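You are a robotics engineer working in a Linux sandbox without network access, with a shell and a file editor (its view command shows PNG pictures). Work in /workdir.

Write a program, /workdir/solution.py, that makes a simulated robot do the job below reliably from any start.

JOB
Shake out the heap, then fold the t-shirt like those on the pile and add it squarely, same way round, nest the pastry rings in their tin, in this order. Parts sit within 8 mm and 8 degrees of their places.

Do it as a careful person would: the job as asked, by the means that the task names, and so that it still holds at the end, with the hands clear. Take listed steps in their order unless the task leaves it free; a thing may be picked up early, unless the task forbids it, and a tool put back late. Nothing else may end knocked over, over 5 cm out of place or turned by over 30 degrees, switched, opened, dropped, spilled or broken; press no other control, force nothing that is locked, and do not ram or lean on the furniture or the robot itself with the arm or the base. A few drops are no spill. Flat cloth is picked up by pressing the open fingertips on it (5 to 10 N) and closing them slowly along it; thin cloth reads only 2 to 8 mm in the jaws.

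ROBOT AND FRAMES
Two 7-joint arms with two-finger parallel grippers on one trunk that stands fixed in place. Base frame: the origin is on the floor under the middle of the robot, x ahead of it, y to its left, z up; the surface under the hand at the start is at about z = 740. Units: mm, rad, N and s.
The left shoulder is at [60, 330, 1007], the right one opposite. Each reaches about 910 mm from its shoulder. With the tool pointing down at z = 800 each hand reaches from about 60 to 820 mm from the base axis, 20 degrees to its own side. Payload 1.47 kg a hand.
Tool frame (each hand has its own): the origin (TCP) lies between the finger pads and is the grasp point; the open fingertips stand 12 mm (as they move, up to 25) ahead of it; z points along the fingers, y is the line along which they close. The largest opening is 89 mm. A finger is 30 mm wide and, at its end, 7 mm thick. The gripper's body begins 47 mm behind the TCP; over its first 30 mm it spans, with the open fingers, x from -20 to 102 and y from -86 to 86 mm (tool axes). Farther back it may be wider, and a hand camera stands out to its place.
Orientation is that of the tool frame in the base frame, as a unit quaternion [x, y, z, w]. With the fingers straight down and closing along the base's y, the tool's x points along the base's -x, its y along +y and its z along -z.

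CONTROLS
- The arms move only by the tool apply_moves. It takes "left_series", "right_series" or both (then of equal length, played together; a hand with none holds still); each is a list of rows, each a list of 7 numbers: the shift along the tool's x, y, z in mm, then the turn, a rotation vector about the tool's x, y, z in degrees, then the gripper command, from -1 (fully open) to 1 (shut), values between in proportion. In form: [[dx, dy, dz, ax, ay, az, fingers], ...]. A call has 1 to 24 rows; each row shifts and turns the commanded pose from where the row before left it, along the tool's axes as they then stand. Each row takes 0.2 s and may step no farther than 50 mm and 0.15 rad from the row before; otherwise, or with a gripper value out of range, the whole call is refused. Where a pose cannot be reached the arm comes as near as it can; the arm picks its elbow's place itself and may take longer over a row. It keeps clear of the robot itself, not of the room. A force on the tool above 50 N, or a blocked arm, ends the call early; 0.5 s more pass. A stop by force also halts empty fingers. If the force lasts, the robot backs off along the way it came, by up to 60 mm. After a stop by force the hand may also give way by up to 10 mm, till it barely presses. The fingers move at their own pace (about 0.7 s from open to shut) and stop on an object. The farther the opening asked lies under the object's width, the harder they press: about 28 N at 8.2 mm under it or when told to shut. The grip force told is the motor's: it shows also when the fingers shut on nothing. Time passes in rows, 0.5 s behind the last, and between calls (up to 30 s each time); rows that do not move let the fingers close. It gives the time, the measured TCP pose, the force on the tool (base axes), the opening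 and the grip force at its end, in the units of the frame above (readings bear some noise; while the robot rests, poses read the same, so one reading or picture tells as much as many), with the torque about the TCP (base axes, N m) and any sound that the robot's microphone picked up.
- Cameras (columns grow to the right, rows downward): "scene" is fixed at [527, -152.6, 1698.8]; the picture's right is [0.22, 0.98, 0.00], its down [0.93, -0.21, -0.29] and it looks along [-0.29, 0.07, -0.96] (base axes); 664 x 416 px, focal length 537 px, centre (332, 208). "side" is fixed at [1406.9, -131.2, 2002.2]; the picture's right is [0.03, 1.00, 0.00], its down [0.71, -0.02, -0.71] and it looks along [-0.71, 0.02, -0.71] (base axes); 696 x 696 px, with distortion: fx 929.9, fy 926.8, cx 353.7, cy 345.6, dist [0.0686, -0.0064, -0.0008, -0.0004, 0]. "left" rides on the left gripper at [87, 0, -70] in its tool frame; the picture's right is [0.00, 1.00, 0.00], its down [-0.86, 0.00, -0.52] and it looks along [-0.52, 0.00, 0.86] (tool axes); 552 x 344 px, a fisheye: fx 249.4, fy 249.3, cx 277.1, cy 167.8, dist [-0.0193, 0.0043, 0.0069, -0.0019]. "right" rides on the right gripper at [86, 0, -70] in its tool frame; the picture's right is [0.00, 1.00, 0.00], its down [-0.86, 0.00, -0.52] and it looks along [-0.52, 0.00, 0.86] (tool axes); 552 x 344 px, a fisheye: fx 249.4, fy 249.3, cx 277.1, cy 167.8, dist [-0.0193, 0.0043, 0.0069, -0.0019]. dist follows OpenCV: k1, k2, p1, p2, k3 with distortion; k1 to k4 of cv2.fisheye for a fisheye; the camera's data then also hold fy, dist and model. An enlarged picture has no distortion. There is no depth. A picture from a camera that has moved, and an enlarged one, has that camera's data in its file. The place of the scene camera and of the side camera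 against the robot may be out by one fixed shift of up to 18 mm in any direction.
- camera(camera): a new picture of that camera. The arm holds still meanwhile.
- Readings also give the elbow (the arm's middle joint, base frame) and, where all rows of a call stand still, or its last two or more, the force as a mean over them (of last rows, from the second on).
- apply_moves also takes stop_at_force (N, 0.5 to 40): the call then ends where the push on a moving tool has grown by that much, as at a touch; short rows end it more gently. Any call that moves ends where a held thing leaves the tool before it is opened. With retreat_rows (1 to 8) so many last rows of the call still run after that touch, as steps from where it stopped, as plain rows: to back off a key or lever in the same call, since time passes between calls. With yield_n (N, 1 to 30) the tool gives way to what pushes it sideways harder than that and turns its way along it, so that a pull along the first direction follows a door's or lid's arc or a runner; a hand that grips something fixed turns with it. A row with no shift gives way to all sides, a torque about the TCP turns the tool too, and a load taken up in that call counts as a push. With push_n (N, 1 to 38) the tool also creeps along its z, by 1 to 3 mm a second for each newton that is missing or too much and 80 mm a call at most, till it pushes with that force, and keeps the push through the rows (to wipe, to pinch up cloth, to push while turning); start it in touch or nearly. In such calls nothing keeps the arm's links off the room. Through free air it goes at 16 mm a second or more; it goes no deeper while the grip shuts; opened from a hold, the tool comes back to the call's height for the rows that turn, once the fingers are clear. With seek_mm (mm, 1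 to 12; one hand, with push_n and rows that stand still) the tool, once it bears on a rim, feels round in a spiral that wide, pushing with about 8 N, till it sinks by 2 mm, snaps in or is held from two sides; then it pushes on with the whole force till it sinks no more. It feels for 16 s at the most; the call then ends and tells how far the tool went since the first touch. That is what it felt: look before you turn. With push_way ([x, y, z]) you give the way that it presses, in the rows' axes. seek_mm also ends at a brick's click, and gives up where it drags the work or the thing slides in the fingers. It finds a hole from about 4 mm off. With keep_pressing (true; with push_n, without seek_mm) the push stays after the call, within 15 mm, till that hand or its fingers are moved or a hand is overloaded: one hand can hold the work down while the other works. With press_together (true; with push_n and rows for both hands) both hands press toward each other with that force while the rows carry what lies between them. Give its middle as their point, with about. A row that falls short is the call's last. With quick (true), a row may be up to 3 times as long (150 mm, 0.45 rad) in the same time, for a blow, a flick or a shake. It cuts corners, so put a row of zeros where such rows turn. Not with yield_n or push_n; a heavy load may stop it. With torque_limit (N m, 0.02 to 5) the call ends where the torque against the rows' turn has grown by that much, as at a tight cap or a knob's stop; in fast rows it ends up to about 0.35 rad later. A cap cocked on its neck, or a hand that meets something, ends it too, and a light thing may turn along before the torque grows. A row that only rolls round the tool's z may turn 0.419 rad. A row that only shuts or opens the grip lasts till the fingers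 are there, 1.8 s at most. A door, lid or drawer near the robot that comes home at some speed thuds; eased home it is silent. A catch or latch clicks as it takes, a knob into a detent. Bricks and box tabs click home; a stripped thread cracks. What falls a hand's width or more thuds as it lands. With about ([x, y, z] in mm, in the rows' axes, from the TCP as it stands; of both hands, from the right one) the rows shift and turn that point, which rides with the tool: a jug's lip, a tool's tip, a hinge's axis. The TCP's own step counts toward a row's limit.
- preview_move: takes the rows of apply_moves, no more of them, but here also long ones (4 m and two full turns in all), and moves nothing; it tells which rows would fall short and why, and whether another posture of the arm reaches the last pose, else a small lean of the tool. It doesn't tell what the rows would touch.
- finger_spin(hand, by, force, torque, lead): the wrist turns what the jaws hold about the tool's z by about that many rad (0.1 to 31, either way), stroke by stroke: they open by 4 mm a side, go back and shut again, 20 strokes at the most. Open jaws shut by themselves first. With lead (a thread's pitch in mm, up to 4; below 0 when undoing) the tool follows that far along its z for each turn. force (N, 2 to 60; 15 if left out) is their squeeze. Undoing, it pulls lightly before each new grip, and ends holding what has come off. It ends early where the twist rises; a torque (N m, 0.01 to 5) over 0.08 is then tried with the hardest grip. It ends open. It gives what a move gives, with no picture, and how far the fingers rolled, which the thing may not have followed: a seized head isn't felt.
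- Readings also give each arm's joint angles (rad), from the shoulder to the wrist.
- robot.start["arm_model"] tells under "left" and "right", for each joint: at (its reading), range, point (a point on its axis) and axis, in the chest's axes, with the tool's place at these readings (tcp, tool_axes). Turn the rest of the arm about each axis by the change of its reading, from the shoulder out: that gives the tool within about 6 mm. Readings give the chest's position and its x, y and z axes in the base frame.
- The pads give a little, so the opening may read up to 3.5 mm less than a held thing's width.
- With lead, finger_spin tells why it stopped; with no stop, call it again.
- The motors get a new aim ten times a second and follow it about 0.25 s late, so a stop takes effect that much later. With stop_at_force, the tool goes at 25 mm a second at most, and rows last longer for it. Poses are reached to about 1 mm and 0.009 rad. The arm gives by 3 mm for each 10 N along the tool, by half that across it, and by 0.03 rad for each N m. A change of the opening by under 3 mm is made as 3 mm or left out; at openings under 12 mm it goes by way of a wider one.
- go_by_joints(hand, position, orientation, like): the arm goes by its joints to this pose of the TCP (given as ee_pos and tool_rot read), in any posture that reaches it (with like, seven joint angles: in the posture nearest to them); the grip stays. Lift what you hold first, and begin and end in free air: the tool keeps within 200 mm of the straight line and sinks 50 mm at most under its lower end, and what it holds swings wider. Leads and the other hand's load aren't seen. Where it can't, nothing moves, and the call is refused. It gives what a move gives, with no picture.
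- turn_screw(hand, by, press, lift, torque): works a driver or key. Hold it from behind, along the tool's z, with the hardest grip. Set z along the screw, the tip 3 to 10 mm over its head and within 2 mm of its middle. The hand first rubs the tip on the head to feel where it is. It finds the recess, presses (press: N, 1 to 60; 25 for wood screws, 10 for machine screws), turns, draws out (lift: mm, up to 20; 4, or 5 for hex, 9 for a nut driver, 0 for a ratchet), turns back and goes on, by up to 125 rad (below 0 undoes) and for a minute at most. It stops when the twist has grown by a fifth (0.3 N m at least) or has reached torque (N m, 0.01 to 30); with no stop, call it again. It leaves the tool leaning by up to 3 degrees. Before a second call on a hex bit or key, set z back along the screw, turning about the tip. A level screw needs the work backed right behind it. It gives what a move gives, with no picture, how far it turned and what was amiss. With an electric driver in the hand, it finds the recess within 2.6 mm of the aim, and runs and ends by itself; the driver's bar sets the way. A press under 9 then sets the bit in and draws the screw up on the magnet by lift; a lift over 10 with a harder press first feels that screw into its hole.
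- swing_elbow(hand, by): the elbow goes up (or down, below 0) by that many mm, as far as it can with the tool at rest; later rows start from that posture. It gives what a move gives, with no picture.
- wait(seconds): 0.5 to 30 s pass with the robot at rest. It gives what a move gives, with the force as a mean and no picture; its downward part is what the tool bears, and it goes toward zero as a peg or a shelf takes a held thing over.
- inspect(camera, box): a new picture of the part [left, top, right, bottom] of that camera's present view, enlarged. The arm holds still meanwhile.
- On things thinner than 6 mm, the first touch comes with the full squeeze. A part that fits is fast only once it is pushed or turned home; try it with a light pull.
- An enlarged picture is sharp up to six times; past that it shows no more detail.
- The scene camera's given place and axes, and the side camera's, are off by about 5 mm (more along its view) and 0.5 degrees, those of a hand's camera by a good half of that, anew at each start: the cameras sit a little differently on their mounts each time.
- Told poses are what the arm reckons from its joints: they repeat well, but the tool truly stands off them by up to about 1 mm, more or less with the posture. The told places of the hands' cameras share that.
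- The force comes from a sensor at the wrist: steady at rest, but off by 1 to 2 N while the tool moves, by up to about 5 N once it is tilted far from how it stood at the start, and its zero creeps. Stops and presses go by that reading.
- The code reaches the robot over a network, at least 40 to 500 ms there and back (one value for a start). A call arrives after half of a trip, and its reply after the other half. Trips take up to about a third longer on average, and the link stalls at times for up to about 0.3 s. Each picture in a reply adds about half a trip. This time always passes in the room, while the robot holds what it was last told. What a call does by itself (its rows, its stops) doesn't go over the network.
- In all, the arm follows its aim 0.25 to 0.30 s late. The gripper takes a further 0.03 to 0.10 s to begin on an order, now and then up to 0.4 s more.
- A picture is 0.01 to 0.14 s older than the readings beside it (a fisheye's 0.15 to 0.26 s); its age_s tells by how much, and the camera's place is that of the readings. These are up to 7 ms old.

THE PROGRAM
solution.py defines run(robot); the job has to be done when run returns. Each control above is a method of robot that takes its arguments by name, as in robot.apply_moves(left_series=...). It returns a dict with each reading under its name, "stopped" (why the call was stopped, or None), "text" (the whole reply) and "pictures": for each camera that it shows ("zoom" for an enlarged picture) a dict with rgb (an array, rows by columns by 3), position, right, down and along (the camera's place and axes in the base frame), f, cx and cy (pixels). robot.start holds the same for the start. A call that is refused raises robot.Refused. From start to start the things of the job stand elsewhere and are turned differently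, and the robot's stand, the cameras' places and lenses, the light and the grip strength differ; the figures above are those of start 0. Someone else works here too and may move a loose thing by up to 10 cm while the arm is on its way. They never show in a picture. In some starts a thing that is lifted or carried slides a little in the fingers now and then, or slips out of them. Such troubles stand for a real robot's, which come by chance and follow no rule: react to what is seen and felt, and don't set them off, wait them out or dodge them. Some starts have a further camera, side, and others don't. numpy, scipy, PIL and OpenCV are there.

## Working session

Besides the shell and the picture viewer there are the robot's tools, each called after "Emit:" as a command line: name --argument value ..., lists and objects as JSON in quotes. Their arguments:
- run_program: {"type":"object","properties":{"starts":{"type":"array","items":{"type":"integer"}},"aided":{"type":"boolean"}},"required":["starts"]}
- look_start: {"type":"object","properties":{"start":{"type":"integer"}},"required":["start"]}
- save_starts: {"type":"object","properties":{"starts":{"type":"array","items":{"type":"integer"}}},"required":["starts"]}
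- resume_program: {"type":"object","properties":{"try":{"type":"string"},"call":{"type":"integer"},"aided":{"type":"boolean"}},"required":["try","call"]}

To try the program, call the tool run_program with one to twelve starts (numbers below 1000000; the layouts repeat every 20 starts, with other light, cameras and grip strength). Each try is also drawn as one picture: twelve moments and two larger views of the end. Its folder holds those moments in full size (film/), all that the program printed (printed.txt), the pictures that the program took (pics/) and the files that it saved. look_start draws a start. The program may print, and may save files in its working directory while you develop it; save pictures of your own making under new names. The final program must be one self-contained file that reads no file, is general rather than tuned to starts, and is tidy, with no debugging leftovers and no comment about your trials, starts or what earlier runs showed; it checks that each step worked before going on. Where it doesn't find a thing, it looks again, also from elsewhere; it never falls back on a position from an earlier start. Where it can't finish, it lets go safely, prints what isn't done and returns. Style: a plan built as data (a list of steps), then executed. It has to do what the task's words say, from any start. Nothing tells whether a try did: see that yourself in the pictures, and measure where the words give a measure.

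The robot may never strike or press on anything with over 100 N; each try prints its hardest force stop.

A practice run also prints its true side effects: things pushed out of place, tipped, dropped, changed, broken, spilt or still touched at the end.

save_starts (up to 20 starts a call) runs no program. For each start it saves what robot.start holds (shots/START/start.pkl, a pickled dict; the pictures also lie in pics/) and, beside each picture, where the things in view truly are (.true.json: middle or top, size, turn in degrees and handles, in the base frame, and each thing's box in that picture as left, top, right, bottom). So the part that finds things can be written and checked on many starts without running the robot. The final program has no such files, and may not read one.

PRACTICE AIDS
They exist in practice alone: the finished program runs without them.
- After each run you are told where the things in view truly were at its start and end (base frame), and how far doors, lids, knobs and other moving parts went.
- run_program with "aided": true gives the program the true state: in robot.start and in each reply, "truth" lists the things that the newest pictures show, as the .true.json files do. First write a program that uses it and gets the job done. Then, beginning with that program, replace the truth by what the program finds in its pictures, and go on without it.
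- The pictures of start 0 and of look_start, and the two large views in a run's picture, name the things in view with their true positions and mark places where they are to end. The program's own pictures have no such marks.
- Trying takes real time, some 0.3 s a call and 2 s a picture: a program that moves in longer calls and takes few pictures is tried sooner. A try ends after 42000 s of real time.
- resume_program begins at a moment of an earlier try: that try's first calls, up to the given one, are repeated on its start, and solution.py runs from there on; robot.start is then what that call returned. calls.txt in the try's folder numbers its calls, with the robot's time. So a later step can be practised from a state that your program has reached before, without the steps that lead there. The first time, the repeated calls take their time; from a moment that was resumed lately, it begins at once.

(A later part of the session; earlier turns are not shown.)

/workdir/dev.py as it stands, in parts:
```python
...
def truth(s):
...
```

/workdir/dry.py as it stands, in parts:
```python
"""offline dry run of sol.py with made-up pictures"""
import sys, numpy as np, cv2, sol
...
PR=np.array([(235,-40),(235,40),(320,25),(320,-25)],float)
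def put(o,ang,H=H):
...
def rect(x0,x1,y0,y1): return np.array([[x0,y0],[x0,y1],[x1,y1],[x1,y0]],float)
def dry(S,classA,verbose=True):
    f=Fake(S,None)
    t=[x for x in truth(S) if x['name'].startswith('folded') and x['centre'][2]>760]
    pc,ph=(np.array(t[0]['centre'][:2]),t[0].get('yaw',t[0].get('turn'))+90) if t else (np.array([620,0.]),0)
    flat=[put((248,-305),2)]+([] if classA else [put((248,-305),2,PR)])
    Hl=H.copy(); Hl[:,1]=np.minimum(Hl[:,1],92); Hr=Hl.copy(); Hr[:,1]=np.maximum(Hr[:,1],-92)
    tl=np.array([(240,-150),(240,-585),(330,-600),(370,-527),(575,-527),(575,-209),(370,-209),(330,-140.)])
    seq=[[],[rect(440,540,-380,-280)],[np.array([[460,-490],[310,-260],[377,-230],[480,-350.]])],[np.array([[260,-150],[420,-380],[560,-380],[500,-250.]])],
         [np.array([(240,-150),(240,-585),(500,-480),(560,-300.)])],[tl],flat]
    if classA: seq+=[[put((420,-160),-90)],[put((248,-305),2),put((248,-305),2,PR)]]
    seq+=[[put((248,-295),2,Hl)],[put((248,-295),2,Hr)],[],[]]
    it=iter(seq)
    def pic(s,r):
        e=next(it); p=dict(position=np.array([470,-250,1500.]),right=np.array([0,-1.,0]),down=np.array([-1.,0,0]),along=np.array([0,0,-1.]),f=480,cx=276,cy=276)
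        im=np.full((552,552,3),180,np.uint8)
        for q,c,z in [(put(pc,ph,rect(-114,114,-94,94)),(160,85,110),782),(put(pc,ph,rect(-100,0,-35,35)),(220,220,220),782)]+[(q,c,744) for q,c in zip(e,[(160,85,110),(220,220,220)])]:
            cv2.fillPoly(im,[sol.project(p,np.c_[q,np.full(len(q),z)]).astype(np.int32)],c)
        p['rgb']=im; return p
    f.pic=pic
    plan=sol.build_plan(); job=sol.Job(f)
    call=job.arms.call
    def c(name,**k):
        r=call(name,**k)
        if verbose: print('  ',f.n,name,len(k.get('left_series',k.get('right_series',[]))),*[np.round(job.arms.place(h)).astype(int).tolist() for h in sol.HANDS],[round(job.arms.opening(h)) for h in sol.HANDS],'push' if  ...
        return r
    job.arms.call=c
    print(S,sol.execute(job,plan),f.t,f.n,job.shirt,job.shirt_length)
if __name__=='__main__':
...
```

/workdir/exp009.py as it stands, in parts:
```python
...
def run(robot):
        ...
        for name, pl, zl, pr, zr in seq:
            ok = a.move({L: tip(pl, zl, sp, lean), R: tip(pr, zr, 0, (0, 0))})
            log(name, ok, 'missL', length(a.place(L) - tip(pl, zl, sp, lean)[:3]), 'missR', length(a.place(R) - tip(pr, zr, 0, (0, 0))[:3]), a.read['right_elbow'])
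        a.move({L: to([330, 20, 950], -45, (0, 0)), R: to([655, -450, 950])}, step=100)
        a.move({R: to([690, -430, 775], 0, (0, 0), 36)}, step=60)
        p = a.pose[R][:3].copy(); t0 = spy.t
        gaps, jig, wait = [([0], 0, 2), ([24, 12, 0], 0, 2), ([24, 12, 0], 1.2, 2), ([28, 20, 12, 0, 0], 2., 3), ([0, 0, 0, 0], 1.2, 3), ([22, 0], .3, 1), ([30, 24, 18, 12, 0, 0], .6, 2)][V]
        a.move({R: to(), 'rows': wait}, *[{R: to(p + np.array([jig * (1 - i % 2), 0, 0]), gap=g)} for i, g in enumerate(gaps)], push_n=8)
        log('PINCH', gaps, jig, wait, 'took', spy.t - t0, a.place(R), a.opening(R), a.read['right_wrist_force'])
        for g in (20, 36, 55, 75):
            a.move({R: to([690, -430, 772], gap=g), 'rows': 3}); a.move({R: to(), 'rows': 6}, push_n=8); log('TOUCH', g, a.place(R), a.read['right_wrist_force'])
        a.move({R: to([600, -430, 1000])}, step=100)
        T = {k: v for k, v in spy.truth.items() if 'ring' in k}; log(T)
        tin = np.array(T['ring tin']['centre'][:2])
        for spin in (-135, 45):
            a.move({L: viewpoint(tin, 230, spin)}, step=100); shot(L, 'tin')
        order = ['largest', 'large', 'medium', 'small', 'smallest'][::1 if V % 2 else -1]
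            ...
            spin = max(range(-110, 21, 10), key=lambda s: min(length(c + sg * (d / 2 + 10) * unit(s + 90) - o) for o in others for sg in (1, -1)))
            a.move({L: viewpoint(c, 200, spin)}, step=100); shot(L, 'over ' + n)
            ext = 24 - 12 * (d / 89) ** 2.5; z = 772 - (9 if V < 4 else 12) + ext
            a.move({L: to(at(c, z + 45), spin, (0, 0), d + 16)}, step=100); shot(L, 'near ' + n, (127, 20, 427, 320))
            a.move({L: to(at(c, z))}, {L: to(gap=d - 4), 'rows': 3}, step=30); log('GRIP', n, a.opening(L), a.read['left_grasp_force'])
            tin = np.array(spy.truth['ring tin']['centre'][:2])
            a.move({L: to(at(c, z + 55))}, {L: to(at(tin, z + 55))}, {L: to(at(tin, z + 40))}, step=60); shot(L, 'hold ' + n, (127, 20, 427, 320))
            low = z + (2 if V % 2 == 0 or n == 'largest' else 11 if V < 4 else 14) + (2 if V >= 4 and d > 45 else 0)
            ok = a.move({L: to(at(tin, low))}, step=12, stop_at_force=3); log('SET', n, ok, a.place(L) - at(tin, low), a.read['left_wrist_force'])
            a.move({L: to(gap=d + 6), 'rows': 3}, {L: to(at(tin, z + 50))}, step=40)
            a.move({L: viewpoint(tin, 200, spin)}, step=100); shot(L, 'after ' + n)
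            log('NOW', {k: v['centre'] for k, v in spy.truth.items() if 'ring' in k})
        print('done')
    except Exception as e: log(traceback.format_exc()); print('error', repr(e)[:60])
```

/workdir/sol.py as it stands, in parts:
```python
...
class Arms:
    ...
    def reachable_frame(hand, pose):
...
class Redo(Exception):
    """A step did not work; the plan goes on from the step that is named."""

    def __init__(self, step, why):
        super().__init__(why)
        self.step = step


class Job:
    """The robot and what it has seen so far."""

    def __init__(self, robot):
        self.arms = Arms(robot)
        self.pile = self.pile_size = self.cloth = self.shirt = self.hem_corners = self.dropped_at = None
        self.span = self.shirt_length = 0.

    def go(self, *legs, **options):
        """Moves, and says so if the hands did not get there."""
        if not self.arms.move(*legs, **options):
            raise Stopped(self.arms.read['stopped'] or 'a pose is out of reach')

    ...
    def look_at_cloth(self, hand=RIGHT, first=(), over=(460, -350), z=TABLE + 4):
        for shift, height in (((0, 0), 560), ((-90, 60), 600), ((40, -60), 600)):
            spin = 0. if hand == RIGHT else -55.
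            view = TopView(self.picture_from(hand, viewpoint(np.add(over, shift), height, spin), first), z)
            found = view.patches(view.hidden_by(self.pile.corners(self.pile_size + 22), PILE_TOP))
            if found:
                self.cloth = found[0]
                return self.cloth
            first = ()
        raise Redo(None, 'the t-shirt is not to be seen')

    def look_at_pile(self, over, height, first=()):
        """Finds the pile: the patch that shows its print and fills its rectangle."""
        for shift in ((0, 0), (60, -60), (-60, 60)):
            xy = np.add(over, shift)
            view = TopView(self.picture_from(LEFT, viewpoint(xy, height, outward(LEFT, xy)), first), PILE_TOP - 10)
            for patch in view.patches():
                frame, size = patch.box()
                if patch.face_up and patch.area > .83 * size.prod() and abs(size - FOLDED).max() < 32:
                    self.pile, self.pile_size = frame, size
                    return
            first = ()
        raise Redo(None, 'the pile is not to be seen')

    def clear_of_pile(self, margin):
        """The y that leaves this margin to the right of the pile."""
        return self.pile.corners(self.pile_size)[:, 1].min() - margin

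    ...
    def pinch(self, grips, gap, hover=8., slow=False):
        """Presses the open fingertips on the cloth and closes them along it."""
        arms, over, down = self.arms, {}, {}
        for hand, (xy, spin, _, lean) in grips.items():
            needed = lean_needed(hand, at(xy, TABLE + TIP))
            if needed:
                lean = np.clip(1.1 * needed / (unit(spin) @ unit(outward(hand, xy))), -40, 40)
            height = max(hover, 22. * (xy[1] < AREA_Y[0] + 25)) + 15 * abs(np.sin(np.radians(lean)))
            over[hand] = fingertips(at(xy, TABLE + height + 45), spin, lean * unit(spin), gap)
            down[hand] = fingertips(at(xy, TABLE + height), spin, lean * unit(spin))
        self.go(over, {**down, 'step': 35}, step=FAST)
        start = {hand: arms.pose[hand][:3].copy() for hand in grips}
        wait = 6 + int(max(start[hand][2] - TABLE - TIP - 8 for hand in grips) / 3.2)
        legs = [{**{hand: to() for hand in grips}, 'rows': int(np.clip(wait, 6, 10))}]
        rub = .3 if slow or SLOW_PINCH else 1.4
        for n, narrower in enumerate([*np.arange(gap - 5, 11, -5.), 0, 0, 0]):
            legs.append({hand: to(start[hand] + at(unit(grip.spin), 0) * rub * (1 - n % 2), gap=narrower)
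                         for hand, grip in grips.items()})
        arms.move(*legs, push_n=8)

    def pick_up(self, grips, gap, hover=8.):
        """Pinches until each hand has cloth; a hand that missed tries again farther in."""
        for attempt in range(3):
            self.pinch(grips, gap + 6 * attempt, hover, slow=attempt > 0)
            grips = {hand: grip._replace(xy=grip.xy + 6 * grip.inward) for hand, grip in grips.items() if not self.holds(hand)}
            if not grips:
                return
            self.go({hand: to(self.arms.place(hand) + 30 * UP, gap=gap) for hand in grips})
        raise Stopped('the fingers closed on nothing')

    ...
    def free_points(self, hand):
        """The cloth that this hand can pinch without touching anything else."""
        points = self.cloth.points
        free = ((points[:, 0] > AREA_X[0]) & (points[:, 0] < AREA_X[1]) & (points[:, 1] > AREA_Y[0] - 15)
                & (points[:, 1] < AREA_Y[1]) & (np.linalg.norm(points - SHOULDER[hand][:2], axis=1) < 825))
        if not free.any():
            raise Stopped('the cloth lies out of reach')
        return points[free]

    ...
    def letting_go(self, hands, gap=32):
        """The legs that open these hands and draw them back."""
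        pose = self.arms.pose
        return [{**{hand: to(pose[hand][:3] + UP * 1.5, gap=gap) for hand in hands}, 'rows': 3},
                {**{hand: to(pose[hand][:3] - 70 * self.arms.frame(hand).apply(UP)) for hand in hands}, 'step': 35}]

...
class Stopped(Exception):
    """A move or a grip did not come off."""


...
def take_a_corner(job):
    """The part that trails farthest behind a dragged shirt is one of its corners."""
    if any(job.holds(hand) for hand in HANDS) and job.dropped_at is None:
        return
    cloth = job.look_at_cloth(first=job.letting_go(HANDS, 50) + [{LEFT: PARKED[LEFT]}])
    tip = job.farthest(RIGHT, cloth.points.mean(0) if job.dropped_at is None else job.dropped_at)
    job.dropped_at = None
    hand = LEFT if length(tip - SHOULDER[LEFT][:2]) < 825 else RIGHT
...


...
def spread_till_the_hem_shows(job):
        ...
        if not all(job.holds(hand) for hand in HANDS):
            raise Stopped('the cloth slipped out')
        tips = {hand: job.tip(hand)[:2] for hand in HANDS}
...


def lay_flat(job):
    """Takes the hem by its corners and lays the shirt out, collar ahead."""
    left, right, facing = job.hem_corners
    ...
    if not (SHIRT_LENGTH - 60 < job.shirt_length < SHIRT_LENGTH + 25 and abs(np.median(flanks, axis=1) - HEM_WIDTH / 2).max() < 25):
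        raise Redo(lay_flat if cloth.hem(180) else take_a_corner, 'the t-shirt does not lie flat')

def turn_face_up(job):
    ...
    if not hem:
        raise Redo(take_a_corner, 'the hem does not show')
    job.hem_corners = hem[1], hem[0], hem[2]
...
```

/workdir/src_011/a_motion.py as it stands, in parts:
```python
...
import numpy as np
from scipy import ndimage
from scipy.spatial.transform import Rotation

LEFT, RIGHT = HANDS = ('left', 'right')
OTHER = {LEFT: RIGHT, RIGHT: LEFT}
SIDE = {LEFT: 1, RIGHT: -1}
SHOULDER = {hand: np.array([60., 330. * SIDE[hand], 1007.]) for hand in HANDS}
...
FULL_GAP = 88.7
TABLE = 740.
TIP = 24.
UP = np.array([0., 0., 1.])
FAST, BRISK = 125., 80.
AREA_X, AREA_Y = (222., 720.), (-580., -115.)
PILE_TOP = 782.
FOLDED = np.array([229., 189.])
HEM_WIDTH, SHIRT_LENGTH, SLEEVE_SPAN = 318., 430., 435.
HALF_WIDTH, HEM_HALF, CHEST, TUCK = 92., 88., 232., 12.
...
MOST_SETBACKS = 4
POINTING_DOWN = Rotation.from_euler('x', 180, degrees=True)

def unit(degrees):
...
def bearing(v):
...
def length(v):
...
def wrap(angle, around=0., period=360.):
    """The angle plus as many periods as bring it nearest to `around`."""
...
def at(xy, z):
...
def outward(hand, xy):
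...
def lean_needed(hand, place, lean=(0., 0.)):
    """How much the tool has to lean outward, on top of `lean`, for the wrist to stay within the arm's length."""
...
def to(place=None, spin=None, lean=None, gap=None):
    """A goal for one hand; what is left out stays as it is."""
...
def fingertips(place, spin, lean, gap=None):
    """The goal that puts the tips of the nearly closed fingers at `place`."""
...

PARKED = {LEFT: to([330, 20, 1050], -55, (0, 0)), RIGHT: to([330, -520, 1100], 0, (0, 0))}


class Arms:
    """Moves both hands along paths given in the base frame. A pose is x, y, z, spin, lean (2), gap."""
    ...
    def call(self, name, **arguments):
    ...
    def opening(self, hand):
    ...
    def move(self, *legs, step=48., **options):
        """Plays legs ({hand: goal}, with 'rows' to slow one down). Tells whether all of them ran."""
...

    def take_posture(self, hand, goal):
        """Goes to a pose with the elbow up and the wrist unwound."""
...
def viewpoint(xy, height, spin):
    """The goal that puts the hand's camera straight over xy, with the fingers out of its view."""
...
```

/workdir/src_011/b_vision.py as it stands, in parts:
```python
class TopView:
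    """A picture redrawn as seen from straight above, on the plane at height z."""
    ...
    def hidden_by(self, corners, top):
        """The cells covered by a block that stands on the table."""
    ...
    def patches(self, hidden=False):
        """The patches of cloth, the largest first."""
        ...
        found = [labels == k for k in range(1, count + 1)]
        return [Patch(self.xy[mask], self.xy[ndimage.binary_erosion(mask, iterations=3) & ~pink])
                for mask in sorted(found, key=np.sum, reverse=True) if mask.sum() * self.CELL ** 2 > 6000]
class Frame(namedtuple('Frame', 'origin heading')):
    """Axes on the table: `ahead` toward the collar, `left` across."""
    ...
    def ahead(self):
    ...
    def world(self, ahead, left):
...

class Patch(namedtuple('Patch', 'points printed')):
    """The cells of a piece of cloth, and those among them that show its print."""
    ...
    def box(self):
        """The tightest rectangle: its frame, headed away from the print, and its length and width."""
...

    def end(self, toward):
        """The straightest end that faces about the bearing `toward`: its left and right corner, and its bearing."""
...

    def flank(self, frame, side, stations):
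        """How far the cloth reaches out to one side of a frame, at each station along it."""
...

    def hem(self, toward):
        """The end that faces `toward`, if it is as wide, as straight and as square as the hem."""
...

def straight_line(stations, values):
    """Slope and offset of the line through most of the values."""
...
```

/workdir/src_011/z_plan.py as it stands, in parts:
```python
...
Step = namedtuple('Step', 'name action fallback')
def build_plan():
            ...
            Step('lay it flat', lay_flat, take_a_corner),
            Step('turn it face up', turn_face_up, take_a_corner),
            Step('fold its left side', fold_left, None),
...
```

```bash
cd /workdir; python3 - <<'E'
import re
s=open('src/a_motion.py').read()
a=s.index('HEM_WIDTH, SHIRT_LENGTH'); b=s.index('POINTING_DOWN =')
s=s[:a]+'''HALF_SHIRT = np.array([(0, 0), (0, 159), (252, 159), (247, 202), (323, 240), (390, 122), (430, 50), (419, 0)], float)
SHIRT_PARTS = {'hem': (0, 1), 'side': (1, 2), 'sleeve': (2, 5), 'shoulder': (5, 7)}
HEM_CORNER, SLEEVE_TIP, NECK_CORNER = HALF_SHIRT[[1, 4, 6]]
WIDEST_SPAN = 435.
HEM_FLAP, PAST_NECK, STRIP_WIDTH, HEM_HALF = 85., 47., 190., 76.
FOLD_GAP, FOLD_BIAS, FOLD_RISE = 36., 8., .55
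HALF_GRIP, HALF_LEAN = (12., 40., 6.), 25.
SCOOP = (45., 48., 30.)
BITE, OVERSHOOT, END_LEAN = 24., 15., 45.
MOST_SETBACKS = 4
'''+s[b:]
s=s.replace("from scipy import ndimage\n","from scipy import ndimage\nfrom scipy.optimize import least_squares\n")
s=s.replace('''PARKED = {LEFT: to([330, 20, 1050], -55, (0, 0)), RIGHT: to([330, -520, 1100], 0, (0, 0))}
''','''def scooping(xy, z, gap, lean, heading, spin):
    """The goal that leans the fingers toward `heading`, the lower one ending over xy with its lowest edge at z."""
    sin, cos = np.sin(np.radians(lean)), np.cos(np.radians(lean))
    place = at(xy + unit(heading) * (gap / 2 * cos - TIP * sin), z + TIP * cos + (gap / 2 + FINGER) * sin)
    return to(place, spin, lean * unit(heading), gap)


PARKED = {LEFT: to([330, 20, 1050], -55, (0, 0)), RIGHT: to([330, -540, 1120], 0, (0, 0))}
''').replace("TIP = 24.\n","TIP, FINGER = 24., 7.\n")
s=s.replace('''    def take_posture(self, hand, goal):''','''    def askew(self, hand):
        """Whether the elbow has wandered off to one side."""
        return abs(self.read[hand + '_joint angles'][2]) > .42

    def take_posture(self, hand, goal):''')
open('src/a_motion.py','w').write(s)

s=open('src/b_vision.py').read()
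s=s.replace("return [Patch(self.xy[mask], self.xy[ndimage","return [Patch(mask, self.xy[mask], self.xy[ndimage")
s=s.replace("namedtuple('Patch', 'points printed')","namedtuple('Patch', 'mask points printed')")
a=s.index('    def end(self, toward)'); b=s.index('    def flank(')
s=s[:a]+'''    def corner(self, near, toward):
        """The cloth's corner that is nearest to a place and points toward a bearing."""
        distance = np.linalg.norm(self.points - near, axis=1)
        close = self.points[distance < distance.min() + 30]
        return close[np.argmax(close @ unit(toward))]

    def ends(self, frame, left, width=10.):
        """Where the cloth begins and ends along a line that runs ahead in a frame."""
        local = frame.local(self.points)
        off = abs(local[:, 1] - left)
        along = local[off < off.min() + width, 0]
        return along.min(), along.max()

'''+s[b:]
a=s.index('    def hem(self, toward)'); b=s.index('def straight_line')
s=s[:a].rstrip()+'''


def signed_distance(mask, cell):
    """How far each cell lies outside the mask; below zero within it."""
    return cell * np.where(mask, .5 - ndimage.distance_transform_edt(mask), ndimage.distance_transform_edt(~mask) - .5)


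class Outline:
    """The outline of a spread t-shirt, laid over a patch of cloth as well as it goes. Its frame stands on the hem."""

    def __init__(self, patch):
        self.distance = signed_distance(patch.mask, TopView.CELL)
        rough = self.search(patch.mask)
        samples = np.vstack([self.samples(part, side) for part in SHIRT_PARTS for side in (1, -1)])
        best = least_squares(lambda x: self.misses(Frame(x[:2], x[2]), samples), [*rough.origin, rough.heading],
                             loss='arctan', f_scale=6, x_scale=[1, 1, .25]).x
        self.frame = Frame(best[:2], wrap(best[2]))

    @staticmethod
    def search(mask):
        cell, radius, middle = 2 * TopView.CELL, 75, NECK_CORNER[0] / 2
        polygon = np.vstack([HALF_SHIRT, HALF_SHIRT[-2:0:-1] * [1, -1]]) - [middle, 0]
        shape = cv2.fillPoly(np.zeros((2 * radius + 1,) * 2, np.uint8), [np.int32(polygon[:, ::-1] / cell + radius + .5)], 1) > 0
        distance = signed_distance(shape, cell)
        weights = np.float32(.35 * shape - np.sign(distance) * np.clip(1.5 - abs(distance) / 12, 0, 1))
        cloth = np.pad(cv2.resize(np.float32(mask), None, fx=.5, fy=.5, interpolation=cv2.INTER_AREA), radius)

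        def match(heading):
            turned = cv2.warpAffine(weights, cv2.getRotationMatrix2D((radius, radius), heading, 1), weights.shape)
            return *cv2.minMaxLoc(cv2.matchTemplate(cloth, turned, cv2.TM_CCORR))[1::2], heading
        _, place, heading = max(map(match, np.arange(-180., 180., 3.)))
        return Frame(TopView.ORIGIN + cell * np.array(place[::-1]) - middle * unit(heading), heading)

    @staticmethod
    def samples(part, side):
        first, last = SHIRT_PARTS[part]
        edges = zip(HALF_SHIRT[first:last], HALF_SHIRT[first + 1:last + 1])
        return np.vstack([np.linspace(a, b, int(length(b - a) / 7), endpoint=False) for a, b in edges]) * [1, side]

    def misses(self, frame, samples):
        cells = (frame.origin + samples @ np.array([frame.ahead, frame.left]) - TopView.ORIGIN) / TopView.CELL
        return ndimage.map_coordinates(self.distance, cells.T, order=1, mode='nearest')

    def shows(self, part, *sides):
        """Whether the cloth follows this part of the outline on the given sides (1 left, -1 right)."""
        return all(np.mean(abs(self.misses(self.frame, self.samples(part, side))) < 12) > .68 for side in sides)

    def heads(self, heading):
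        return abs(wrap(self.frame.heading - heading)) < 26

    def place(self, point, side):
        return self.frame.world(point[0], side * point[1])


'''+s[b:]
open('src/b_vision.py','w').write(s)
E
cat > src/c_shirt.py <<'E'
class Redo(Exception):
    """A step did not work; the plan goes on from the step that is named."""

    def __init__(self, step, why):
        super().__init__(why)
        self.step = step


class Stopped(Exception):
    """A move or a grip did not come off."""


Grip = namedtuple('Grip', 'xy spin inward tip', defaults=[(0., 0.)])


def shaking(places, way):
    return [{**{hand: to(place + k * np.array(way, float)) for hand, place in places.items()}, 'step': 140}
            for k in (1, -1, 1, -1, 0)]


class Job:
    """The robot and what it has seen so far."""

    def __init__(self, robot):
        self.arms = Arms(robot)
        self.pile = self.pile_size = self.cloth = self.shirt = self.folded = self.dropped_at = None
        self.span, self.face_up = 0., False

    def go(self, *legs, **options):
        """Moves, and says so if the hands did not get there."""
        if not self.arms.move(*legs, **options):
            raise Stopped(self.arms.read['stopped'] or 'a pose is out of reach')

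    def picture_from(self, hand, goal, first=()):
        self.arms.move(*first, {hand: goal}, step=FAST)
        if self.arms.askew(hand) or length(self.arms.place(hand) - goal[:3]) > 18:
            self.arms.take_posture(hand, goal)
        return self.arms.call('inspect', camera=hand, box=[147, 3, 407, 263])['pictures']['zoom']

    def look_at_cloth(self, hand=RIGHT, first=(), over=(450, -350), height=560, z=TABLE + 4):
        for xy, height in ((over, height), ((380, -280), 600), ((500, -400), 600)):
            view = TopView(self.picture_from(hand, viewpoint(xy, height, 0. if hand == RIGHT else -55.), first), z)
            found = view.patches(view.hidden_by(self.pile.corners(self.pile_size + 22), PILE_TOP))
            if found:
                self.cloth = found[0]
                return self.cloth
            first = ()
        raise Redo(None, 'the t-shirt is not to be seen')

    def let_go_and_look(self, hands, **where):
        """Opens the hands, takes them away and looks at the cloth."""
        away = {LEFT: PARKED[LEFT], RIGHT: to([450, -420, 1000])}
        return self.look_at_cloth(first=self.letting_go(hands) + [{hand: away[hand] for hand in hands}], **where)

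    def look_at_pile(self, over, height, first=()):
        """Finds the pile: the patch that shows its print and fills its rectangle."""
        for shift in ((0, 0), (60, -60), (-60, 60)):
            xy = np.add(over, shift)
            view = TopView(self.picture_from(LEFT, viewpoint(xy, height, outward(LEFT, xy)), first), PILE_TOP - 10)
            for patch in view.patches():
                frame, size = patch.box()
                if patch.face_up and patch.area > .83 * size.prod() and abs(size - FOLDED).max() < 32:
                    self.pile, self.pile_size = frame, size
                    return
            first = ()
        raise Redo(None, 'the pile is not to be seen')

    def clear_of_pile(self, margin):
        """The y that leaves this margin to the right of the pile."""
        return self.pile.corners(self.pile_size)[:, 1].min() - margin

    def holds(self, *hands):
        return all(.7 < self.arms.opening(hand) < 26 and self.arms.pose[hand][6] < 1 for hand in hands)

    def check_hold(self, *hands):
        if not self.holds(*hands):
            raise Stopped('the cloth slipped out')

    def tip(self, hand):
        return self.arms.place(hand) + TIP * self.arms.frame(hand).apply(UP)

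    def tips_apart(self):
        return length(self.tip(LEFT) - self.tip(RIGHT))

    def pinch(self, grips, gap, hover):
        """Presses the open fingertips on the cloth and closes them along it."""
        arms, over, down = self.arms, {}, {}
        for hand, (xy, spin, _, tip) in grips.items():
            needed = lean_needed(hand, at(xy, TABLE + TIP))
            lean = np.clip(1.1 * needed / (unit(spin) @ unit(outward(hand, xy))), -40, 40) if needed else 0.
            height = max(hover, 22. * (xy[1] < AREA_Y[0] + 25)) + 15 * abs(np.sin(np.radians(lean)))
            over[hand] = fingertips(at(xy, TABLE + height + 45), spin, lean * unit(spin) + tip, gap)
            down[hand] = fingertips(at(xy, TABLE + height), spin, lean * unit(spin) + tip)
        self.go(over, {**down, 'step': 35}, step=FAST)
        start = {hand: arms.pose[hand][:3].copy() for hand in grips}
        wait = 6 + int(max(start[hand][2] - TABLE - TIP - 8 for hand in grips) / 3.2)
        legs = [{**{hand: to() for hand in grips}, 'rows': int(np.clip(wait, 6, 10))}]
        for n, narrower in enumerate([*np.arange(gap - 5, 11, -5.), 0, 0, 0]):
            legs.append({hand: to(start[hand] + at(unit(grip.spin), 0) * 1.4 * (1 - n % 2), gap=narrower)
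                         for hand, grip in grips.items()})
        arms.move(*legs, push_n=8)

    def pick_up(self, grips, gap, hover=8.):
        """Pinches until each hand has cloth; a hand that missed tries again farther in."""
        for attempt in range(3):
            self.pinch(grips, gap + 6 * attempt, hover)
            grips = {hand: grip._replace(xy=grip.xy + 6 * grip.inward) for hand, grip in grips.items() if not self.holds(hand)}
            if not grips:
                return
            self.go({hand: to(self.arms.place(hand) + 30 * UP, gap=gap) for hand in grips})
        raise Stopped('the fingers closed on nothing')

    def free_points(self, hand):
        """The cloth that this hand can pinch without touching anything else."""
        points = self.cloth.points
        free = ((points[:, 0] > AREA_X[0]) & (points[:, 0] < AREA_X[1]) & (points[:, 1] > AREA_Y[0] - 15)
                & (points[:, 1] < AREA_Y[1]) & (np.linalg.norm(points - SHOULDER[hand][:2], axis=1) < 825)
                & (np.linalg.norm(points - SHOULDER[hand][:2], axis=1) > 215))
        if not free.any():
            raise Stopped('the cloth lies out of reach')
        return points[free]

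    def farthest(self, hand, origin):
        points = self.free_points(hand)
        return points[np.argmax(np.linalg.norm(points - origin, axis=1))]

    def pick_corner(self, hand, corner):
        points = self.free_points(hand)
        corner = points[np.argmin(np.linalg.norm(points - corner, axis=1))]
        inward, out = self.cloth.inward(corner), outward(hand, corner)
        spin = out if lean_needed(hand, at(corner, TABLE + TIP)) else wrap(bearing(inward), out, 180)
        self.pick_up({hand: Grip(corner + 22 * inward, spin, inward)}, 38, 12)

    def letting_go(self, hands, gap=32):
        """The legs that open these hands and draw them back."""
        pose = self.arms.pose
        return [{**{hand: to(pose[hand][:3] + UP * 1.5, gap=gap) for hand in hands}, 'rows': 3},
                {**{hand: to(pose[hand][:3] - 70 * self.arms.frame(hand).apply(UP)) for hand in hands}, 'step': 35}]

    def hang_and_lay(self, span, spins, hang, ends, start_y, widen=0.):
        """Lifts the shirt in both hands, shakes it, and lays it toward the robot till the hands are at `ends`.

        `hang` is how far it hangs under them; `widen` is added to their span if the cloth is still slack."""
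        def abreast(x, z):
            return {hand: np.array([x, start_y + SIDE[hand] * span / 2, z]) for hand in HANDS}
        start_x, start_z = ends[LEFT][0] + hang + 32, TABLE + TIP + hang - 4
        top = abreast(520, max(start_z + 50, 1220))
        now = {hand: self.arms.place(hand) for hand in HANDS}
        lifted = max(900., *(p[2] for p in now.values()))
        middle, was = at(sum(now.values()) / 2, 0), now[LEFT] - now[RIGHT]
        half_turned = at(unit((90 + wrap(bearing(was), 90)) / 2), 0) * min(span, length(was)) / 2
        self.go({hand: to(at(now[hand], lifted)) for hand in HANDS},
                {hand: to((middle + at(sum(top.values()) / 2, 0)) / 2 + SIDE[hand] * half_turned + 1060 * UP) for hand in HANDS},
                {hand: to(top[hand], spin, (0, 0)) for hand, spin in zip(HANDS, spins)}, *shaking(top, (45, 0, 0)),
                {**{hand: to(p) for hand, p in abreast(start_x, start_z).items()}, 'step': 60}, step=BRISK)
        self.check_hold(*HANDS)
        if self.arms.read['right_wrist_force'][1] - self.arms.read['left_wrist_force'][1] < 1.6:
            span = min(WIDEST_SPAN, span + widen)
        self.go({LEFT: to(ends[LEFT]), RIGHT: to([ends[RIGHT][0], ends[LEFT][1] - span + 3, ends[RIGHT][1]])})
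        self.check_hold(*HANDS)


def survey(job):
    job.arms.take_posture(RIGHT, viewpoint((450, -350), 560, 0.))
    job.arms.take_posture(LEFT, viewpoint((560, 0), 520, outward(LEFT, (560, 0))))
    job.look_at_pile((560, 0), 520)


def shake_heap(job):
    middle = job.look_at_cloth(first=[{LEFT: PARKED[LEFT]}], z=TABLE + 50).points.mean(0)
    for height in (93, 60, 35):
        job.go({RIGHT: to(at(middle, TABLE + 160), 0, (0, 0), FULL_GAP)}, {RIGHT: to(at(middle, TABLE + height)), 'step': 35},
               {RIGHT: to(gap=0)}, {RIGHT: to(), 'rows': 3}, step=FAST)
        if job.holds(RIGHT):
            break
    top, job.dropped_at = np.array([400, -250, 1150.]), np.array([440., -470.])
    job.go({RIGHT: to(at(middle, 980))}, {RIGHT: to(top)}, *shaking({RIGHT: top}, (0, 0, 50)),
           {RIGHT: to([340, -200, 1080]), 'step': 45}, {RIGHT: to(at(job.dropped_at, 775)), 'step': 48}, step=BRISK)


def take_a_corner(job):
    """The part that trails farthest behind a dragged shirt is one of its corners."""
    if any(job.holds(hand) for hand in HANDS) and job.dropped_at is None:
        return
    cloth = job.look_at_cloth(first=job.letting_go(HANDS, 50) + [{LEFT: PARKED[LEFT]}])
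    corner = job.farthest(RIGHT, cloth.points.mean(0) if job.dropped_at is None else job.dropped_at)
    job.dropped_at = None
    hand = LEFT if length(corner - SHOULDER[LEFT][:2]) < 825 else RIGHT
    job.go({OTHER[hand]: PARKED[OTHER[hand]]}, step=FAST)
    job.pick_corner(hand, corner)


def take_the_far_corner(job):
    holder = LEFT if job.holds(LEFT) else RIGHT
    free = OTHER[holder]
    top, start, end = {LEFT: ([480, -290, 1320.], [545, -355, 1265], [250, -150, 930]),
                       RIGHT: ([480, -330, 1320.], [560, -215, 1265], [260, -500, 900])}[holder]
    if length(job.arms.place(free) - PARKED[free][:3]) > 30:
        job.go(*job.letting_go([free]), {free: PARKED[free]}, step=FAST)
    place = job.arms.place(holder)
    job.go({holder: to(at(place, max(place[2], 900)))}, {holder: to(top, PARKED[holder][3], (0, 0))},
           *shaking({holder: np.array(top)}, (0, 0, 45)), {holder: to(start), 'step': 40}, {holder: to(end), 'step': 48}, step=BRISK)
    job.look_at_cloth(free, over=(490, -390) if free == RIGHT else (440, -240))
    job.pick_corner(free, job.farthest(free, end[:2]))
    job.span = min(WIDEST_SPAN, job.tips_apart() + 35)


def next_corner(job, held):
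    """The corner that the right hand takes next: a neighbour of the one in the left hand."""
    shirt = job.shirt
    if shirt.heads(-90) and all(shirt.shows(part, 1) for part in ('hem', 'side', 'sleeve')):
        return job.cloth.corner(shirt.place(HEM_CORNER, 1), shirt.frame.heading + 135)
    if shirt.shows('shoulder', 1, -1):
        side = max((1, -1), key=lambda side: min(length(shirt.place(SLEEVE_TIP, side) - xy) for xy in held))
        return job.cloth.corner(shirt.place(SLEEVE_TIP, side), shirt.frame.heading + 70 * side)
    points = job.free_points(RIGHT)
    return points[np.argmax(points @ unit(bearing(held[0] - held[1]) - 90))]


def spread_till_the_hem_shows(job):
    """Lays the shirt out from both hands, the right one taking a new corner each time, till its hem lies open."""
    for _ in range(3):
        job.hang_and_lay(job.span, (-55, 0), 355, {LEFT: (252, -150, 778), RIGHT: (262, 778)}, min(-330, -165 - job.span / 2), 22)
        held = [job.tip(hand)[:2] for hand in HANDS]
        cloth = job.let_go_and_look([RIGHT])
        job.shirt = shirt = Outline(cloth)
        if (shirt.shows('hem', 1, -1) and (shirt.shows('side', 1) or shirt.shows('side', -1))
                and (shirt.heads(180) and cloth.area > 70e3 or shirt.heads(0) and cloth.area > 100e3)):
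            job.go(*job.letting_go([LEFT]), {LEFT: to([330, -90, 900])}, step=FAST)
            return
        job.pick_corner(RIGHT, next_corner(job, held))
        job.span = min(WIDEST_SPAN, job.tips_apart() + 28)
    job.go(*job.letting_go([LEFT]), {LEFT: PARKED[LEFT]}, step=FAST)
    raise Stopped('the hem does not show')


def lay_flat(job):
    """Takes the hem by its corners and lays the shirt out, collar ahead."""
    frame = job.shirt.frame
    corners = [job.cloth.corner(job.shirt.place(HEM_CORNER, side), frame.heading + 135 * side) for side in (1, -1)]
    left, right = sorted(corners, key=lambda xy: -xy[1])
    across, grips = (left - right) / length(left - right), {}
    turn = wrap(90 - bearing(across))
    for hand, corner in zip(HANDS, (left, right)):
        spin = wrap(frame.heading + 90, outward(hand, corner) - 45 - turn / 2, 180)
        grips[hand] = Grip(corner + 11 * frame.ahead - 19 * SIDE[hand] * across, spin, frame.ahead)
    job.pick_up(grips, 32)
    span = job.tips_apart() + 16
    job.hang_and_lay(span, [wrap(90, grips[hand].spin + turn, 180) for hand in HANDS], 425,
                     {LEFT: (262, span / 2 - 328, 770), RIGHT: (262, 770)}, min(-335, job.clear_of_pile(170)), 10)
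    cloth = job.let_go_and_look(HANDS)
    job.shirt, job.face_up = Outline(cloth), cloth.face_up
    if not (job.shirt.heads(0) and cloth.area > 105e3):
        raise Stopped('the t-shirt does not lie flat')


def flip_by_fold_line(job):
    """Lifts the shirt along the line of its left fold and lays it over, across the table, that side folded on top."""
    cloth, frame = job.cloth, job.shirt.frame
    local = frame.local(cloth.points)
    local = local[(local[:, 1] > -10) & (local[:, 1] < 110)]
    at_hem = np.median(cloth.flank(frame, 1, np.arange(50, 130, 10))) - HEM_FLAP
    at_neck = np.clip(local[np.argmax(local @ [1, .25]), 1], 25, 70) + PAST_NECK
    ends = {LEFT: frame.world(cloth.ends(frame, at_hem)[0] + 21, at_hem),
            RIGHT: frame.world(cloth.ends(frame, at_neck, 3)[1] - 26, at_neck)}
    heading = bearing(ends[RIGHT] - ends[LEFT])
    job.go({LEFT: to(at(ends[LEFT] + [0, 110], 850), heading, (0, 0)), RIGHT: to(at(ends[RIGHT], 900), heading, (0, 0))}, step=FAST)
    job.pick_up({hand: Grip(xy, heading, SIDE[hand] * frame.ahead) for hand, xy in ends.items()}, FOLD_GAP)
    span = job.tips_apart() + 8
    job.hang_and_lay(span, (-90, -90), 335, {LEFT: (252, -176, 772), RIGHT: (266, 772)}, min(-178, job.clear_of_pile(8)) - span / 2)
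    cloth = job.let_go_and_look(HANDS, over=(420, -360), height=520)
    job.shirt, job.face_up = Outline(cloth), cloth.face_up or not job.face_up


def near_fold(job):
    """How far the folded edge lies from the shirt's middle, at the hem and at the shoulder."""
    stations = np.arange(40., 371., 10.)
    slope, offset = straight_line(stations, job.cloth.flank(job.shirt.frame, -1, stations))
    return offset + slope * np.array([20., 380.])


def fold_first_side(job):
    """Each flip turns the shirt over and smooths its free side; the one that leaves it face down is the fold."""
    for _ in range(5):
        flip_by_fold_line(job)
        shirt = job.shirt
        if not (shirt.heads(-88) and job.cloth.area > 70e3):
            break
        smooth = all(shirt.shows(part, 1) for part in ('hem', 'side', 'shoulder'))
        if smooth and not job.face_up and all(abs(near_fold(job) - [HEM_HALF, STRIP_WIDTH / 2]) < [22, 17]):
            return
    raise Stopped('the first fold does not lie right')


def rolling_over(start, end, rise, top, leans, share):
    """Fingertips and lean at a share of the way along the arc that turns a flap over."""
    angle = np.pi * share
    xy = start + (end - start) * (1 - np.cos(angle)) / 2
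    height = TABLE + 4 + top * share + rise * np.sin(angle)
    return at(xy, height), np.interp(share, (0, 1), leans) * unit(bearing(start - end))


def fold_second_side(job):
    """Turns the far side over, by its hem corner and its sleeve."""
    cloth, frame = job.cloth, job.shirt.frame
    at_shoulder = np.clip(STRIP_WIDTH - near_fold(job)[1], 86, 106)
    hem = frame.local(cloth.corner(job.shirt.place(HEM_CORNER, 1), frame.heading + 135))
    sleeve = frame.local(cloth.corner(job.shirt.place(SLEEVE_TIP, 1), frame.heading + 75))
    starts = {LEFT: hem + [20, -11], RIGHT: sleeve + [-6, -21]}
    job.go({LEFT: to(at(frame.world(*starts[LEFT]) + [-40, 60], 900), frame.heading, (0, 0))}, step=FAST)
    job.pick_up({hand: Grip(frame.world(*p), frame.heading, -frame.left) for hand, p in starts.items()}, 32)
    legs = [{} for _ in range(9)]
    for hand, (along, out) in starts.items():
        line = np.interp(along, (20, 380), (HEM_HALF, at_shoulder))
        start, end = frame.world(along, out), frame.world(along, 2 * line - out + FOLD_BIAS)
        for n, leg in enumerate(legs, 1):
            tip, lean = rolling_over(start, end, FOLD_RISE * (out - line), 14, (0, 40 if hand == LEFT else 15), n / len(legs))
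            leg[hand] = fingertips(tip, frame.heading, lean)
    job.go(*legs)
    job.check_hold(*HANDS)
    cloth = job.let_go_and_look(HANDS, over=frame.world(215, 0) + [40, 0], height=470, z=TABLE + 9)
    stations = np.arange(200., 371., 10.)
    left, right = (cloth.flank(frame, side, stations) for side in (1, -1))
    slope, offset = straight_line(stations, (left - right) / 2)
    job.folded = Frame(frame.world(0, offset), frame.heading + np.degrees(np.arctan(slope)))


def fold_in_half(job):
    """Turns the hem half over onto the chest."""
    cloth, frame = job.cloth, job.folded
    hem, collar = cloth.ends(frame, 0)[0], cloth.ends(frame, 0, 75)[1]
    left, right = (cloth.flank(frame, side, hem + np.arange(20, 61, 10)).mean() for side in (1, -1))
    inset, gap, lean = HALF_GRIP
    start = frame.world(hem + inset, (left - right) / 2)
    end = frame.world(collar - (2 * FOLDED[0] - (collar - hem) + inset + gap / 2 + 14), 0)
    spin = frame.heading + 90
    job.pick_up({RIGHT: Grip(start, spin, frame.ahead, lean * frame.ahead)}, gap, 16)
    arc = [rolling_over(start, end, .33 * length(end - start), 22, (-lean, HALF_LEAN), n / 13) for n in range(1, 14)]
    job.go(*[{RIGHT: fingertips(tip, spin, lean)} for tip, lean in arc])
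    job.check_hold(RIGHT)
    job.let_go_and_look([RIGHT], over=frame.world(collar - 115, 0) + [30, 0], height=430, z=TABLE + 14)


def add_to_pile(job):
    """Scoops the folded shirt up by its fold, lets it hang, and lays it on the pile from the collar on."""
    cloth, frame = job.cloth, job.folded
    job.look_at_pile(job.pile.origin, 420, first=[{RIGHT: PARKED[RIGHT]}])
    pile = job.pile
    fold, collar = cloth.ends(frame, 0, 30)[0], cloth.ends(frame, 0, 75)[1]
    left, right = (cloth.flank(frame, side, fold + np.arange(30, 171, 10)).mean() for side in (1, -1))
    edge, size = frame.world(fold, (left - right) / 2), collar - fold
    lean, gap, depth = SCOOP

    def under(ahead, z, gap):
        return scooping(edge + ahead * frame.ahead, z, gap, lean, frame.heading, frame.heading + 90)

    def on_pile(ahead, z, gap, lean):
        return scooping(pile.world(ahead, 0), z, gap, lean, pile.heading, pile.heading - 90)
    job.go({LEFT: under(-60, 950, gap)}, {LEFT: under(-14, 800, gap)}, {LEFT: under(-14, TABLE + 8, gap), 'step': 30}, step=FAST)
    job.go({LEFT: under(-10, TABLE + 1, gap)}, {LEFT: under(depth, TABLE + 1, gap), 'rows': 3},
           {LEFT: under(depth + 2, TABLE + 2, 12), 'rows': 4}, {LEFT: to(gap=0), 'rows': 3})
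    job.check_hold(LEFT)
    hang, end = size - BITE, BITE - size / 2
    job.go({LEFT: fingertips(at(edge + 50 * frame.ahead, 860), frame.heading + 90, 30 * frame.ahead)},
           {LEFT: fingertips(at(edge + 40 * frame.ahead, PILE_TOP + hang + 30), frame.heading + 90, 15 * frame.ahead)}, step=35)
    far = end + hang + OVERSHOOT - 12
    job.go({LEFT: on_pile(far, PILE_TOP + hang + 30, 0, 22)}, {LEFT: to(), 'rows': 2}, step=35)
    job.check_hold(LEFT)
    job.go({LEFT: on_pile(far, PILE_TOP + hang, 0, 22)}, {LEFT: on_pile(end, PILE_TOP + 4, 0, END_LEAN)}, step=28)
    job.check_hold(LEFT)
    job.go({LEFT: on_pile(end, PILE_TOP + 3, 34, END_LEAN), 'rows': 3}, {LEFT: on_pile(end - 50, PILE_TOP + 3, 34, END_LEAN)},
           {LEFT: on_pile(end - 65, 880, 34, END_LEAN)}, step=25)
    job.picture_from(LEFT, viewpoint(pile.origin, 420, outward(LEFT, pile.origin)))


E
python3 - <<'E'
s=open('/workdir/src/z_plan.py').read()
a=s.index("            Step('turn it face up'"); b=s.index("\n\ndef run")
s=s[:a]+'''            Step('fold its first side', fold_first_side, take_a_corner),
            Step('fold its second side', fold_second_side, take_a_corner),
            Step('fold it in half', fold_in_half, take_a_corner),
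            Step('add it to the pile', add_to_pile, take_a_corner)]
'''+s[b:]
open('/workdir/src/z_plan.py','w').write(s)
s=open('/workdir/dry.py').read()
a=s.index("    flat=["); b=s.index("    it=iter(seq)")
s=s[:a]+'''    flat=[put((248,-328),2)]+([] if classA else [put((248,-328),2,PR)])
    def cut(lo,hi,top=0):
        P=np.array([(0,0),(0,159),(252,159),(247,202),(323,240),(390,122),(404,97),(430,50),(419,0)],float)
        near=np.array([(0,0),(0,74),(404,97),(430,50),(419,0)],float)
        Q=np.vstack([P if hi>200 else near,near[::-1]*[1,-1]]); Q[:,0]=np.maximum(Q[:,0],top); return Q
    tl=np.array([(240,-150),(240,-585),(330,-600),(340,-527),(575,-527),(575,-209),(340,-209),(330,-140.)])
    seq=[[],[rect(440,540,-380,-280)],[np.array([[460,-490],[310,-260],[377,-230],[480,-350.]])],[np.array([[260,-150],[420,-380],[560,-380],[500,-250.]])],
         [np.array([(240,-150),(240,-585),(540,-440),(480,-300.)])],[tl],flat]
    o=(322,-148)
    if classA: seq+=[[put(o,-84,cut(0,300)),put(o,-84,PR)]]
    seq+=[[put(o,-84,cut(0,300))],[put(o,-84,cut(0,0))],[put(o,-84,cut(0,0,203))],[],[]]
'''+s[b:]
s=s.replace("job.shirt,job.shirt_length","job.folded").replace("f.pic=pic","f.pic=pic; f.verbose=verbose")
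open('/workdir/dry.py','w').write(s)
E
./build.sh; python3 dry.py 5 1 v
```

```text
   1 go_by_joints 0 [382, 84, 1114] [396, -350, 1203] [89, 89]  0
   2 go_by_joints 0 [515, 30, 1163] [396, -350, 1203] [89, 89]  0
   3 apply_moves 1 [515, 30, 1163] [396, -350, 1203] [89, 89]  1
   4 inspect 0 [515, 30, 1163] [396, -350, 1203] [89, 89]  2
   5 apply_moves 3 [330, 20, 1050] [396, -350, 1203] [89, 89]  3
   6 inspect 0 [330, 20, 1050] [396, -350, 1203] [89, 89]  3
   7 apply_moves 9 [330, 20, 1050] [489, -324, 833] [89, 3]  6
   8 apply_moves 22 [330, 20, 1050] [440, -470, 775] [89, 3]  11
   9 apply_moves 10 [330, 20, 1050] [396, -350, 1203] [50, 89]  14
   10 inspect 0 [330, 20, 1050] [396, -350, 1203] [50, 89]  14
   11 apply_moves 2 [330, 20, 1050] [330, -540, 1120] [50, 89]  16
   12 apply_moves 5 [370, -252, 776] [330, -540, 1120] [38, 89]  18
   13 apply_moves 15 [370, -252, 776] [330, -540, 1120] [3, 89] push 21
   14 apply_moves 24 [356, -224, 1050] [330, -540, 1120] [3, 89]  27
   15 apply_moves 4 [250, -150, 930] [330, -540, 1120] [3, 89]  29
   16 apply_moves 2 [250, -150, 930] [436, -390, 1203] [3, 89]  30
   17 inspect 0 [250, -150, 930] [436, -390, 1203] [3, 89]  30
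   18 apply_moves 6 [250, -150, 930] [541, -365, 776] [3, 38]  32
   19 apply_moves 15 [250, -150, 930] [541, -365, 776] [3, 3] push 36
   20 apply_moves 16 [639, -165, 1115] [639, -593, 1115] [3, 3]  40
   21 apply_moves 11 [252, -150, 778] [262, -582, 778] [3, 3]  43
   22 apply_moves 10 [252, -150, 778] [396, -350, 1203] [3, 89]  46
   23 inspect 0 [252, -150, 778] [396, -350, 1203] [3, 89]  46
   24 apply_moves 6 [252, -150, 778] [519, -429, 776] [3, 38]  48
   25 apply_moves 15 [252, -150, 778] [519, -429, 776] [3, 3] push 52
   26 apply_moves 16 [639, -165, 1115] [639, -579, 1115] [3, 3]  56
   27 apply_moves 11 [252, -150, 778] [262, -582, 778] [3, 3]  59
   28 apply_moves 10 [252, -150, 778] [396, -350, 1203] [3, 89]  62
   29 inspect 0 [252, -150, 778] [396, -350, 1203] [3, 89]  62
   30 apply_moves 6 [330, -90, 900] [396, -350, 1203] [32, 89]  64
   31 apply_moves 7 [565, -223, 775] [563, -507, 772] [32, 32]  67
   32 apply_moves 13 [565, -225, 775] [563, -508, 772] [3, 3] push 70
   33 apply_moves 17 [719, -211, 1185] [719, -505, 1185] [3, 3]  74
   34 apply_moves 14 [262, -181, 770] [262, -482, 770] [3, 3]  78
   35 apply_moves 13 [330, 20, 1050] [396, -350, 1203] [32, 89]  81
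   36 inspect 0 [330, 20, 1050] [396, -350, 1203] [32, 89]  82
   37 apply_moves 4 [267, -143, 850] [624, -217, 900] [32, 89]  83
   38 apply_moves 3 [267, -253, 772] [624, -217, 772] [36, 36]  85
   39 apply_moves 13 [268, -253, 772] [625, -216, 772] [3, 3] push 88
   40 apply_moves 21 [619, -196, 1095] [619, -564, 1095] [3, 3]  93
   41 apply_moves 11 [252, -176, 772] [266, -540, 772] [3, 3]  96
   42 apply_moves 13 [330, 20, 1050] [366, -360, 1163] [32, 89]  100
   43 inspect 0 [330, 20, 1050] [366, -360, 1163] [32, 89]  100
   44 apply_moves 4 [399, -50, 850] [459, -514, 900] [32, 89]  102
   45 apply_moves 3 [399, -160, 772] [459, -514, 772] [36, 36]  103
   46 apply_moves 13 [399, -161, 772] [460, -515, 772] [3, 3] push 106
   47 apply_moves 16 [619, -196, 1095] [619, -564, 1095] [3, 3]  110
   48 apply_moves 11 [252, -176, 772] [266, -540, 772] [3, 3]  113
   49 apply_moves 13 [330, 20, 1050] [366, -360, 1163] [32, 89]  117
   50 inspect 0 [330, 20, 1050] [366, -360, 1163] [32, 89]  117
   51 apply_moves 2 [429, -91, 900] [366, -360, 1163] [32, 89]  119
   52 apply_moves 6 [469, -151, 772] [572, -440, 772] [32, 32]  121
   53 apply_moves 13 [469, -152, 772] [573, -442, 772] [3, 3] push 124
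   54 apply_moves 9 [326, -166, 776] [324, -467, 781] [3, 3]  127
   55 apply_moves 12 [330, 20, 1050] [332, -361, 1113] [32, 89]  130
   56 inspect 0 [330, 20, 1050] [332, -361, 1113] [32, 89]  130
   57 apply_moves 5 [330, 20, 1050] [324, -157, 780] [32, 40]  132
   58 apply_moves 16 [330, 20, 1050] [324, -157, 780] [32, 3] push 136
   59 apply_moves 13 [330, 20, 1050] [362, -507, 788] [32, 3]  139
   60 apply_moves 9 [330, 20, 1050] [333, -459, 1073] [32, 89]  142
   61 inspect 0 [330, 20, 1050] [333, -459, 1073] [32, 89]  143
   62 apply_moves 3 [570, -37, 1063] [330, -540, 1120] [89, 89]  144
   63 inspect 0 [570, -37, 1063] [330, -540, 1120] [89, 89]  144
   64 apply_moves 7 [344, -333, 787] [330, -540, 1120] [48, 89]  147
   65 apply_moves 11 [348, -366, 768] [330, -540, 1120] [3, 89]  150
   66 apply_moves 9 [349, -380, 1036] [330, -540, 1120] [3, 89]  152
   67 apply_moves 17 [718, -46, 1038] [330, -540, 1120] [3, 89]  156
   68 apply_moves 13 [510, -91, 808] [330, -540, 1120] [3, 89]  160
   69 apply_moves 9 [458, -102, 914] [330, -540, 1120] [34, 89]  162
   70 apply_moves 3 [570, -37, 1063] [330, -540, 1120] [89, 89]  164
   71 inspect 0 [570, -37, 1063] [330, -540, 1120] [89, 89]  164
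5 [] 164.3 71 Frame(origin=array([ 323.33222952, -147.23214996]), heading=np.float64(-83.87179133090099))
```

```bash
cd /workdir; python3 - <<'E'
import numpy as np, kin
from sol import *
from dev import *
for xy,h in [((460,-350),560),((450,-350),560),((420,-360),520),((385,-362),470),((420,-362),470),((395,-460),430),((380,-280),600)]:
    g=viewpoint(xy,h,0.); q,e=kin.ik('right',g[:3],Arms.reachable_frame('right',g)); print(xy,h,q.round(2),round(e,1),kin.fk('right',q,True)[2][3].round())
for S in (0,3,5):
    print([(t['name'],t['centre']) for t in truth(S) if t['centre'][0]<100][:8])
E
```

```text
(460, -350) 560 [-0.07 -0.67 -0.    2.07  0.03  1.36 -0.08] 0.0 [ -80. -320. 1269.]
(450, -350) 560 [-0.08 -0.7  -0.    2.09  0.03  1.37 -0.08] 0.0 [ -88. -319. 1265.]
(420, -360) 520 [-0.13 -0.84 -0.    2.28  0.05  1.32 -0.13] 0.0 [-123. -306. 1241.]
(385, -362) 470 [-0.16 -1.02 -0.    2.5   0.06  1.29 -0.17] 0.0 [-160. -294. 1204.]
(420, -362) 470 [-0.14 -0.9  -0.    2.45  0.05  1.2  -0.15] 0.0 [-134. -303. 1231.]
(395, -460) 430 [-0.56 -0.88 -0.01  2.55  0.21  1.15 -0.62] 0.0 [-103. -229. 1235.]
(380, -280) 600 [ 0.26 -0.82  0.01  2.01 -0.09  1.58  0.25] 0.0 [-113. -376. 1245.]
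[]
[]
[]
```

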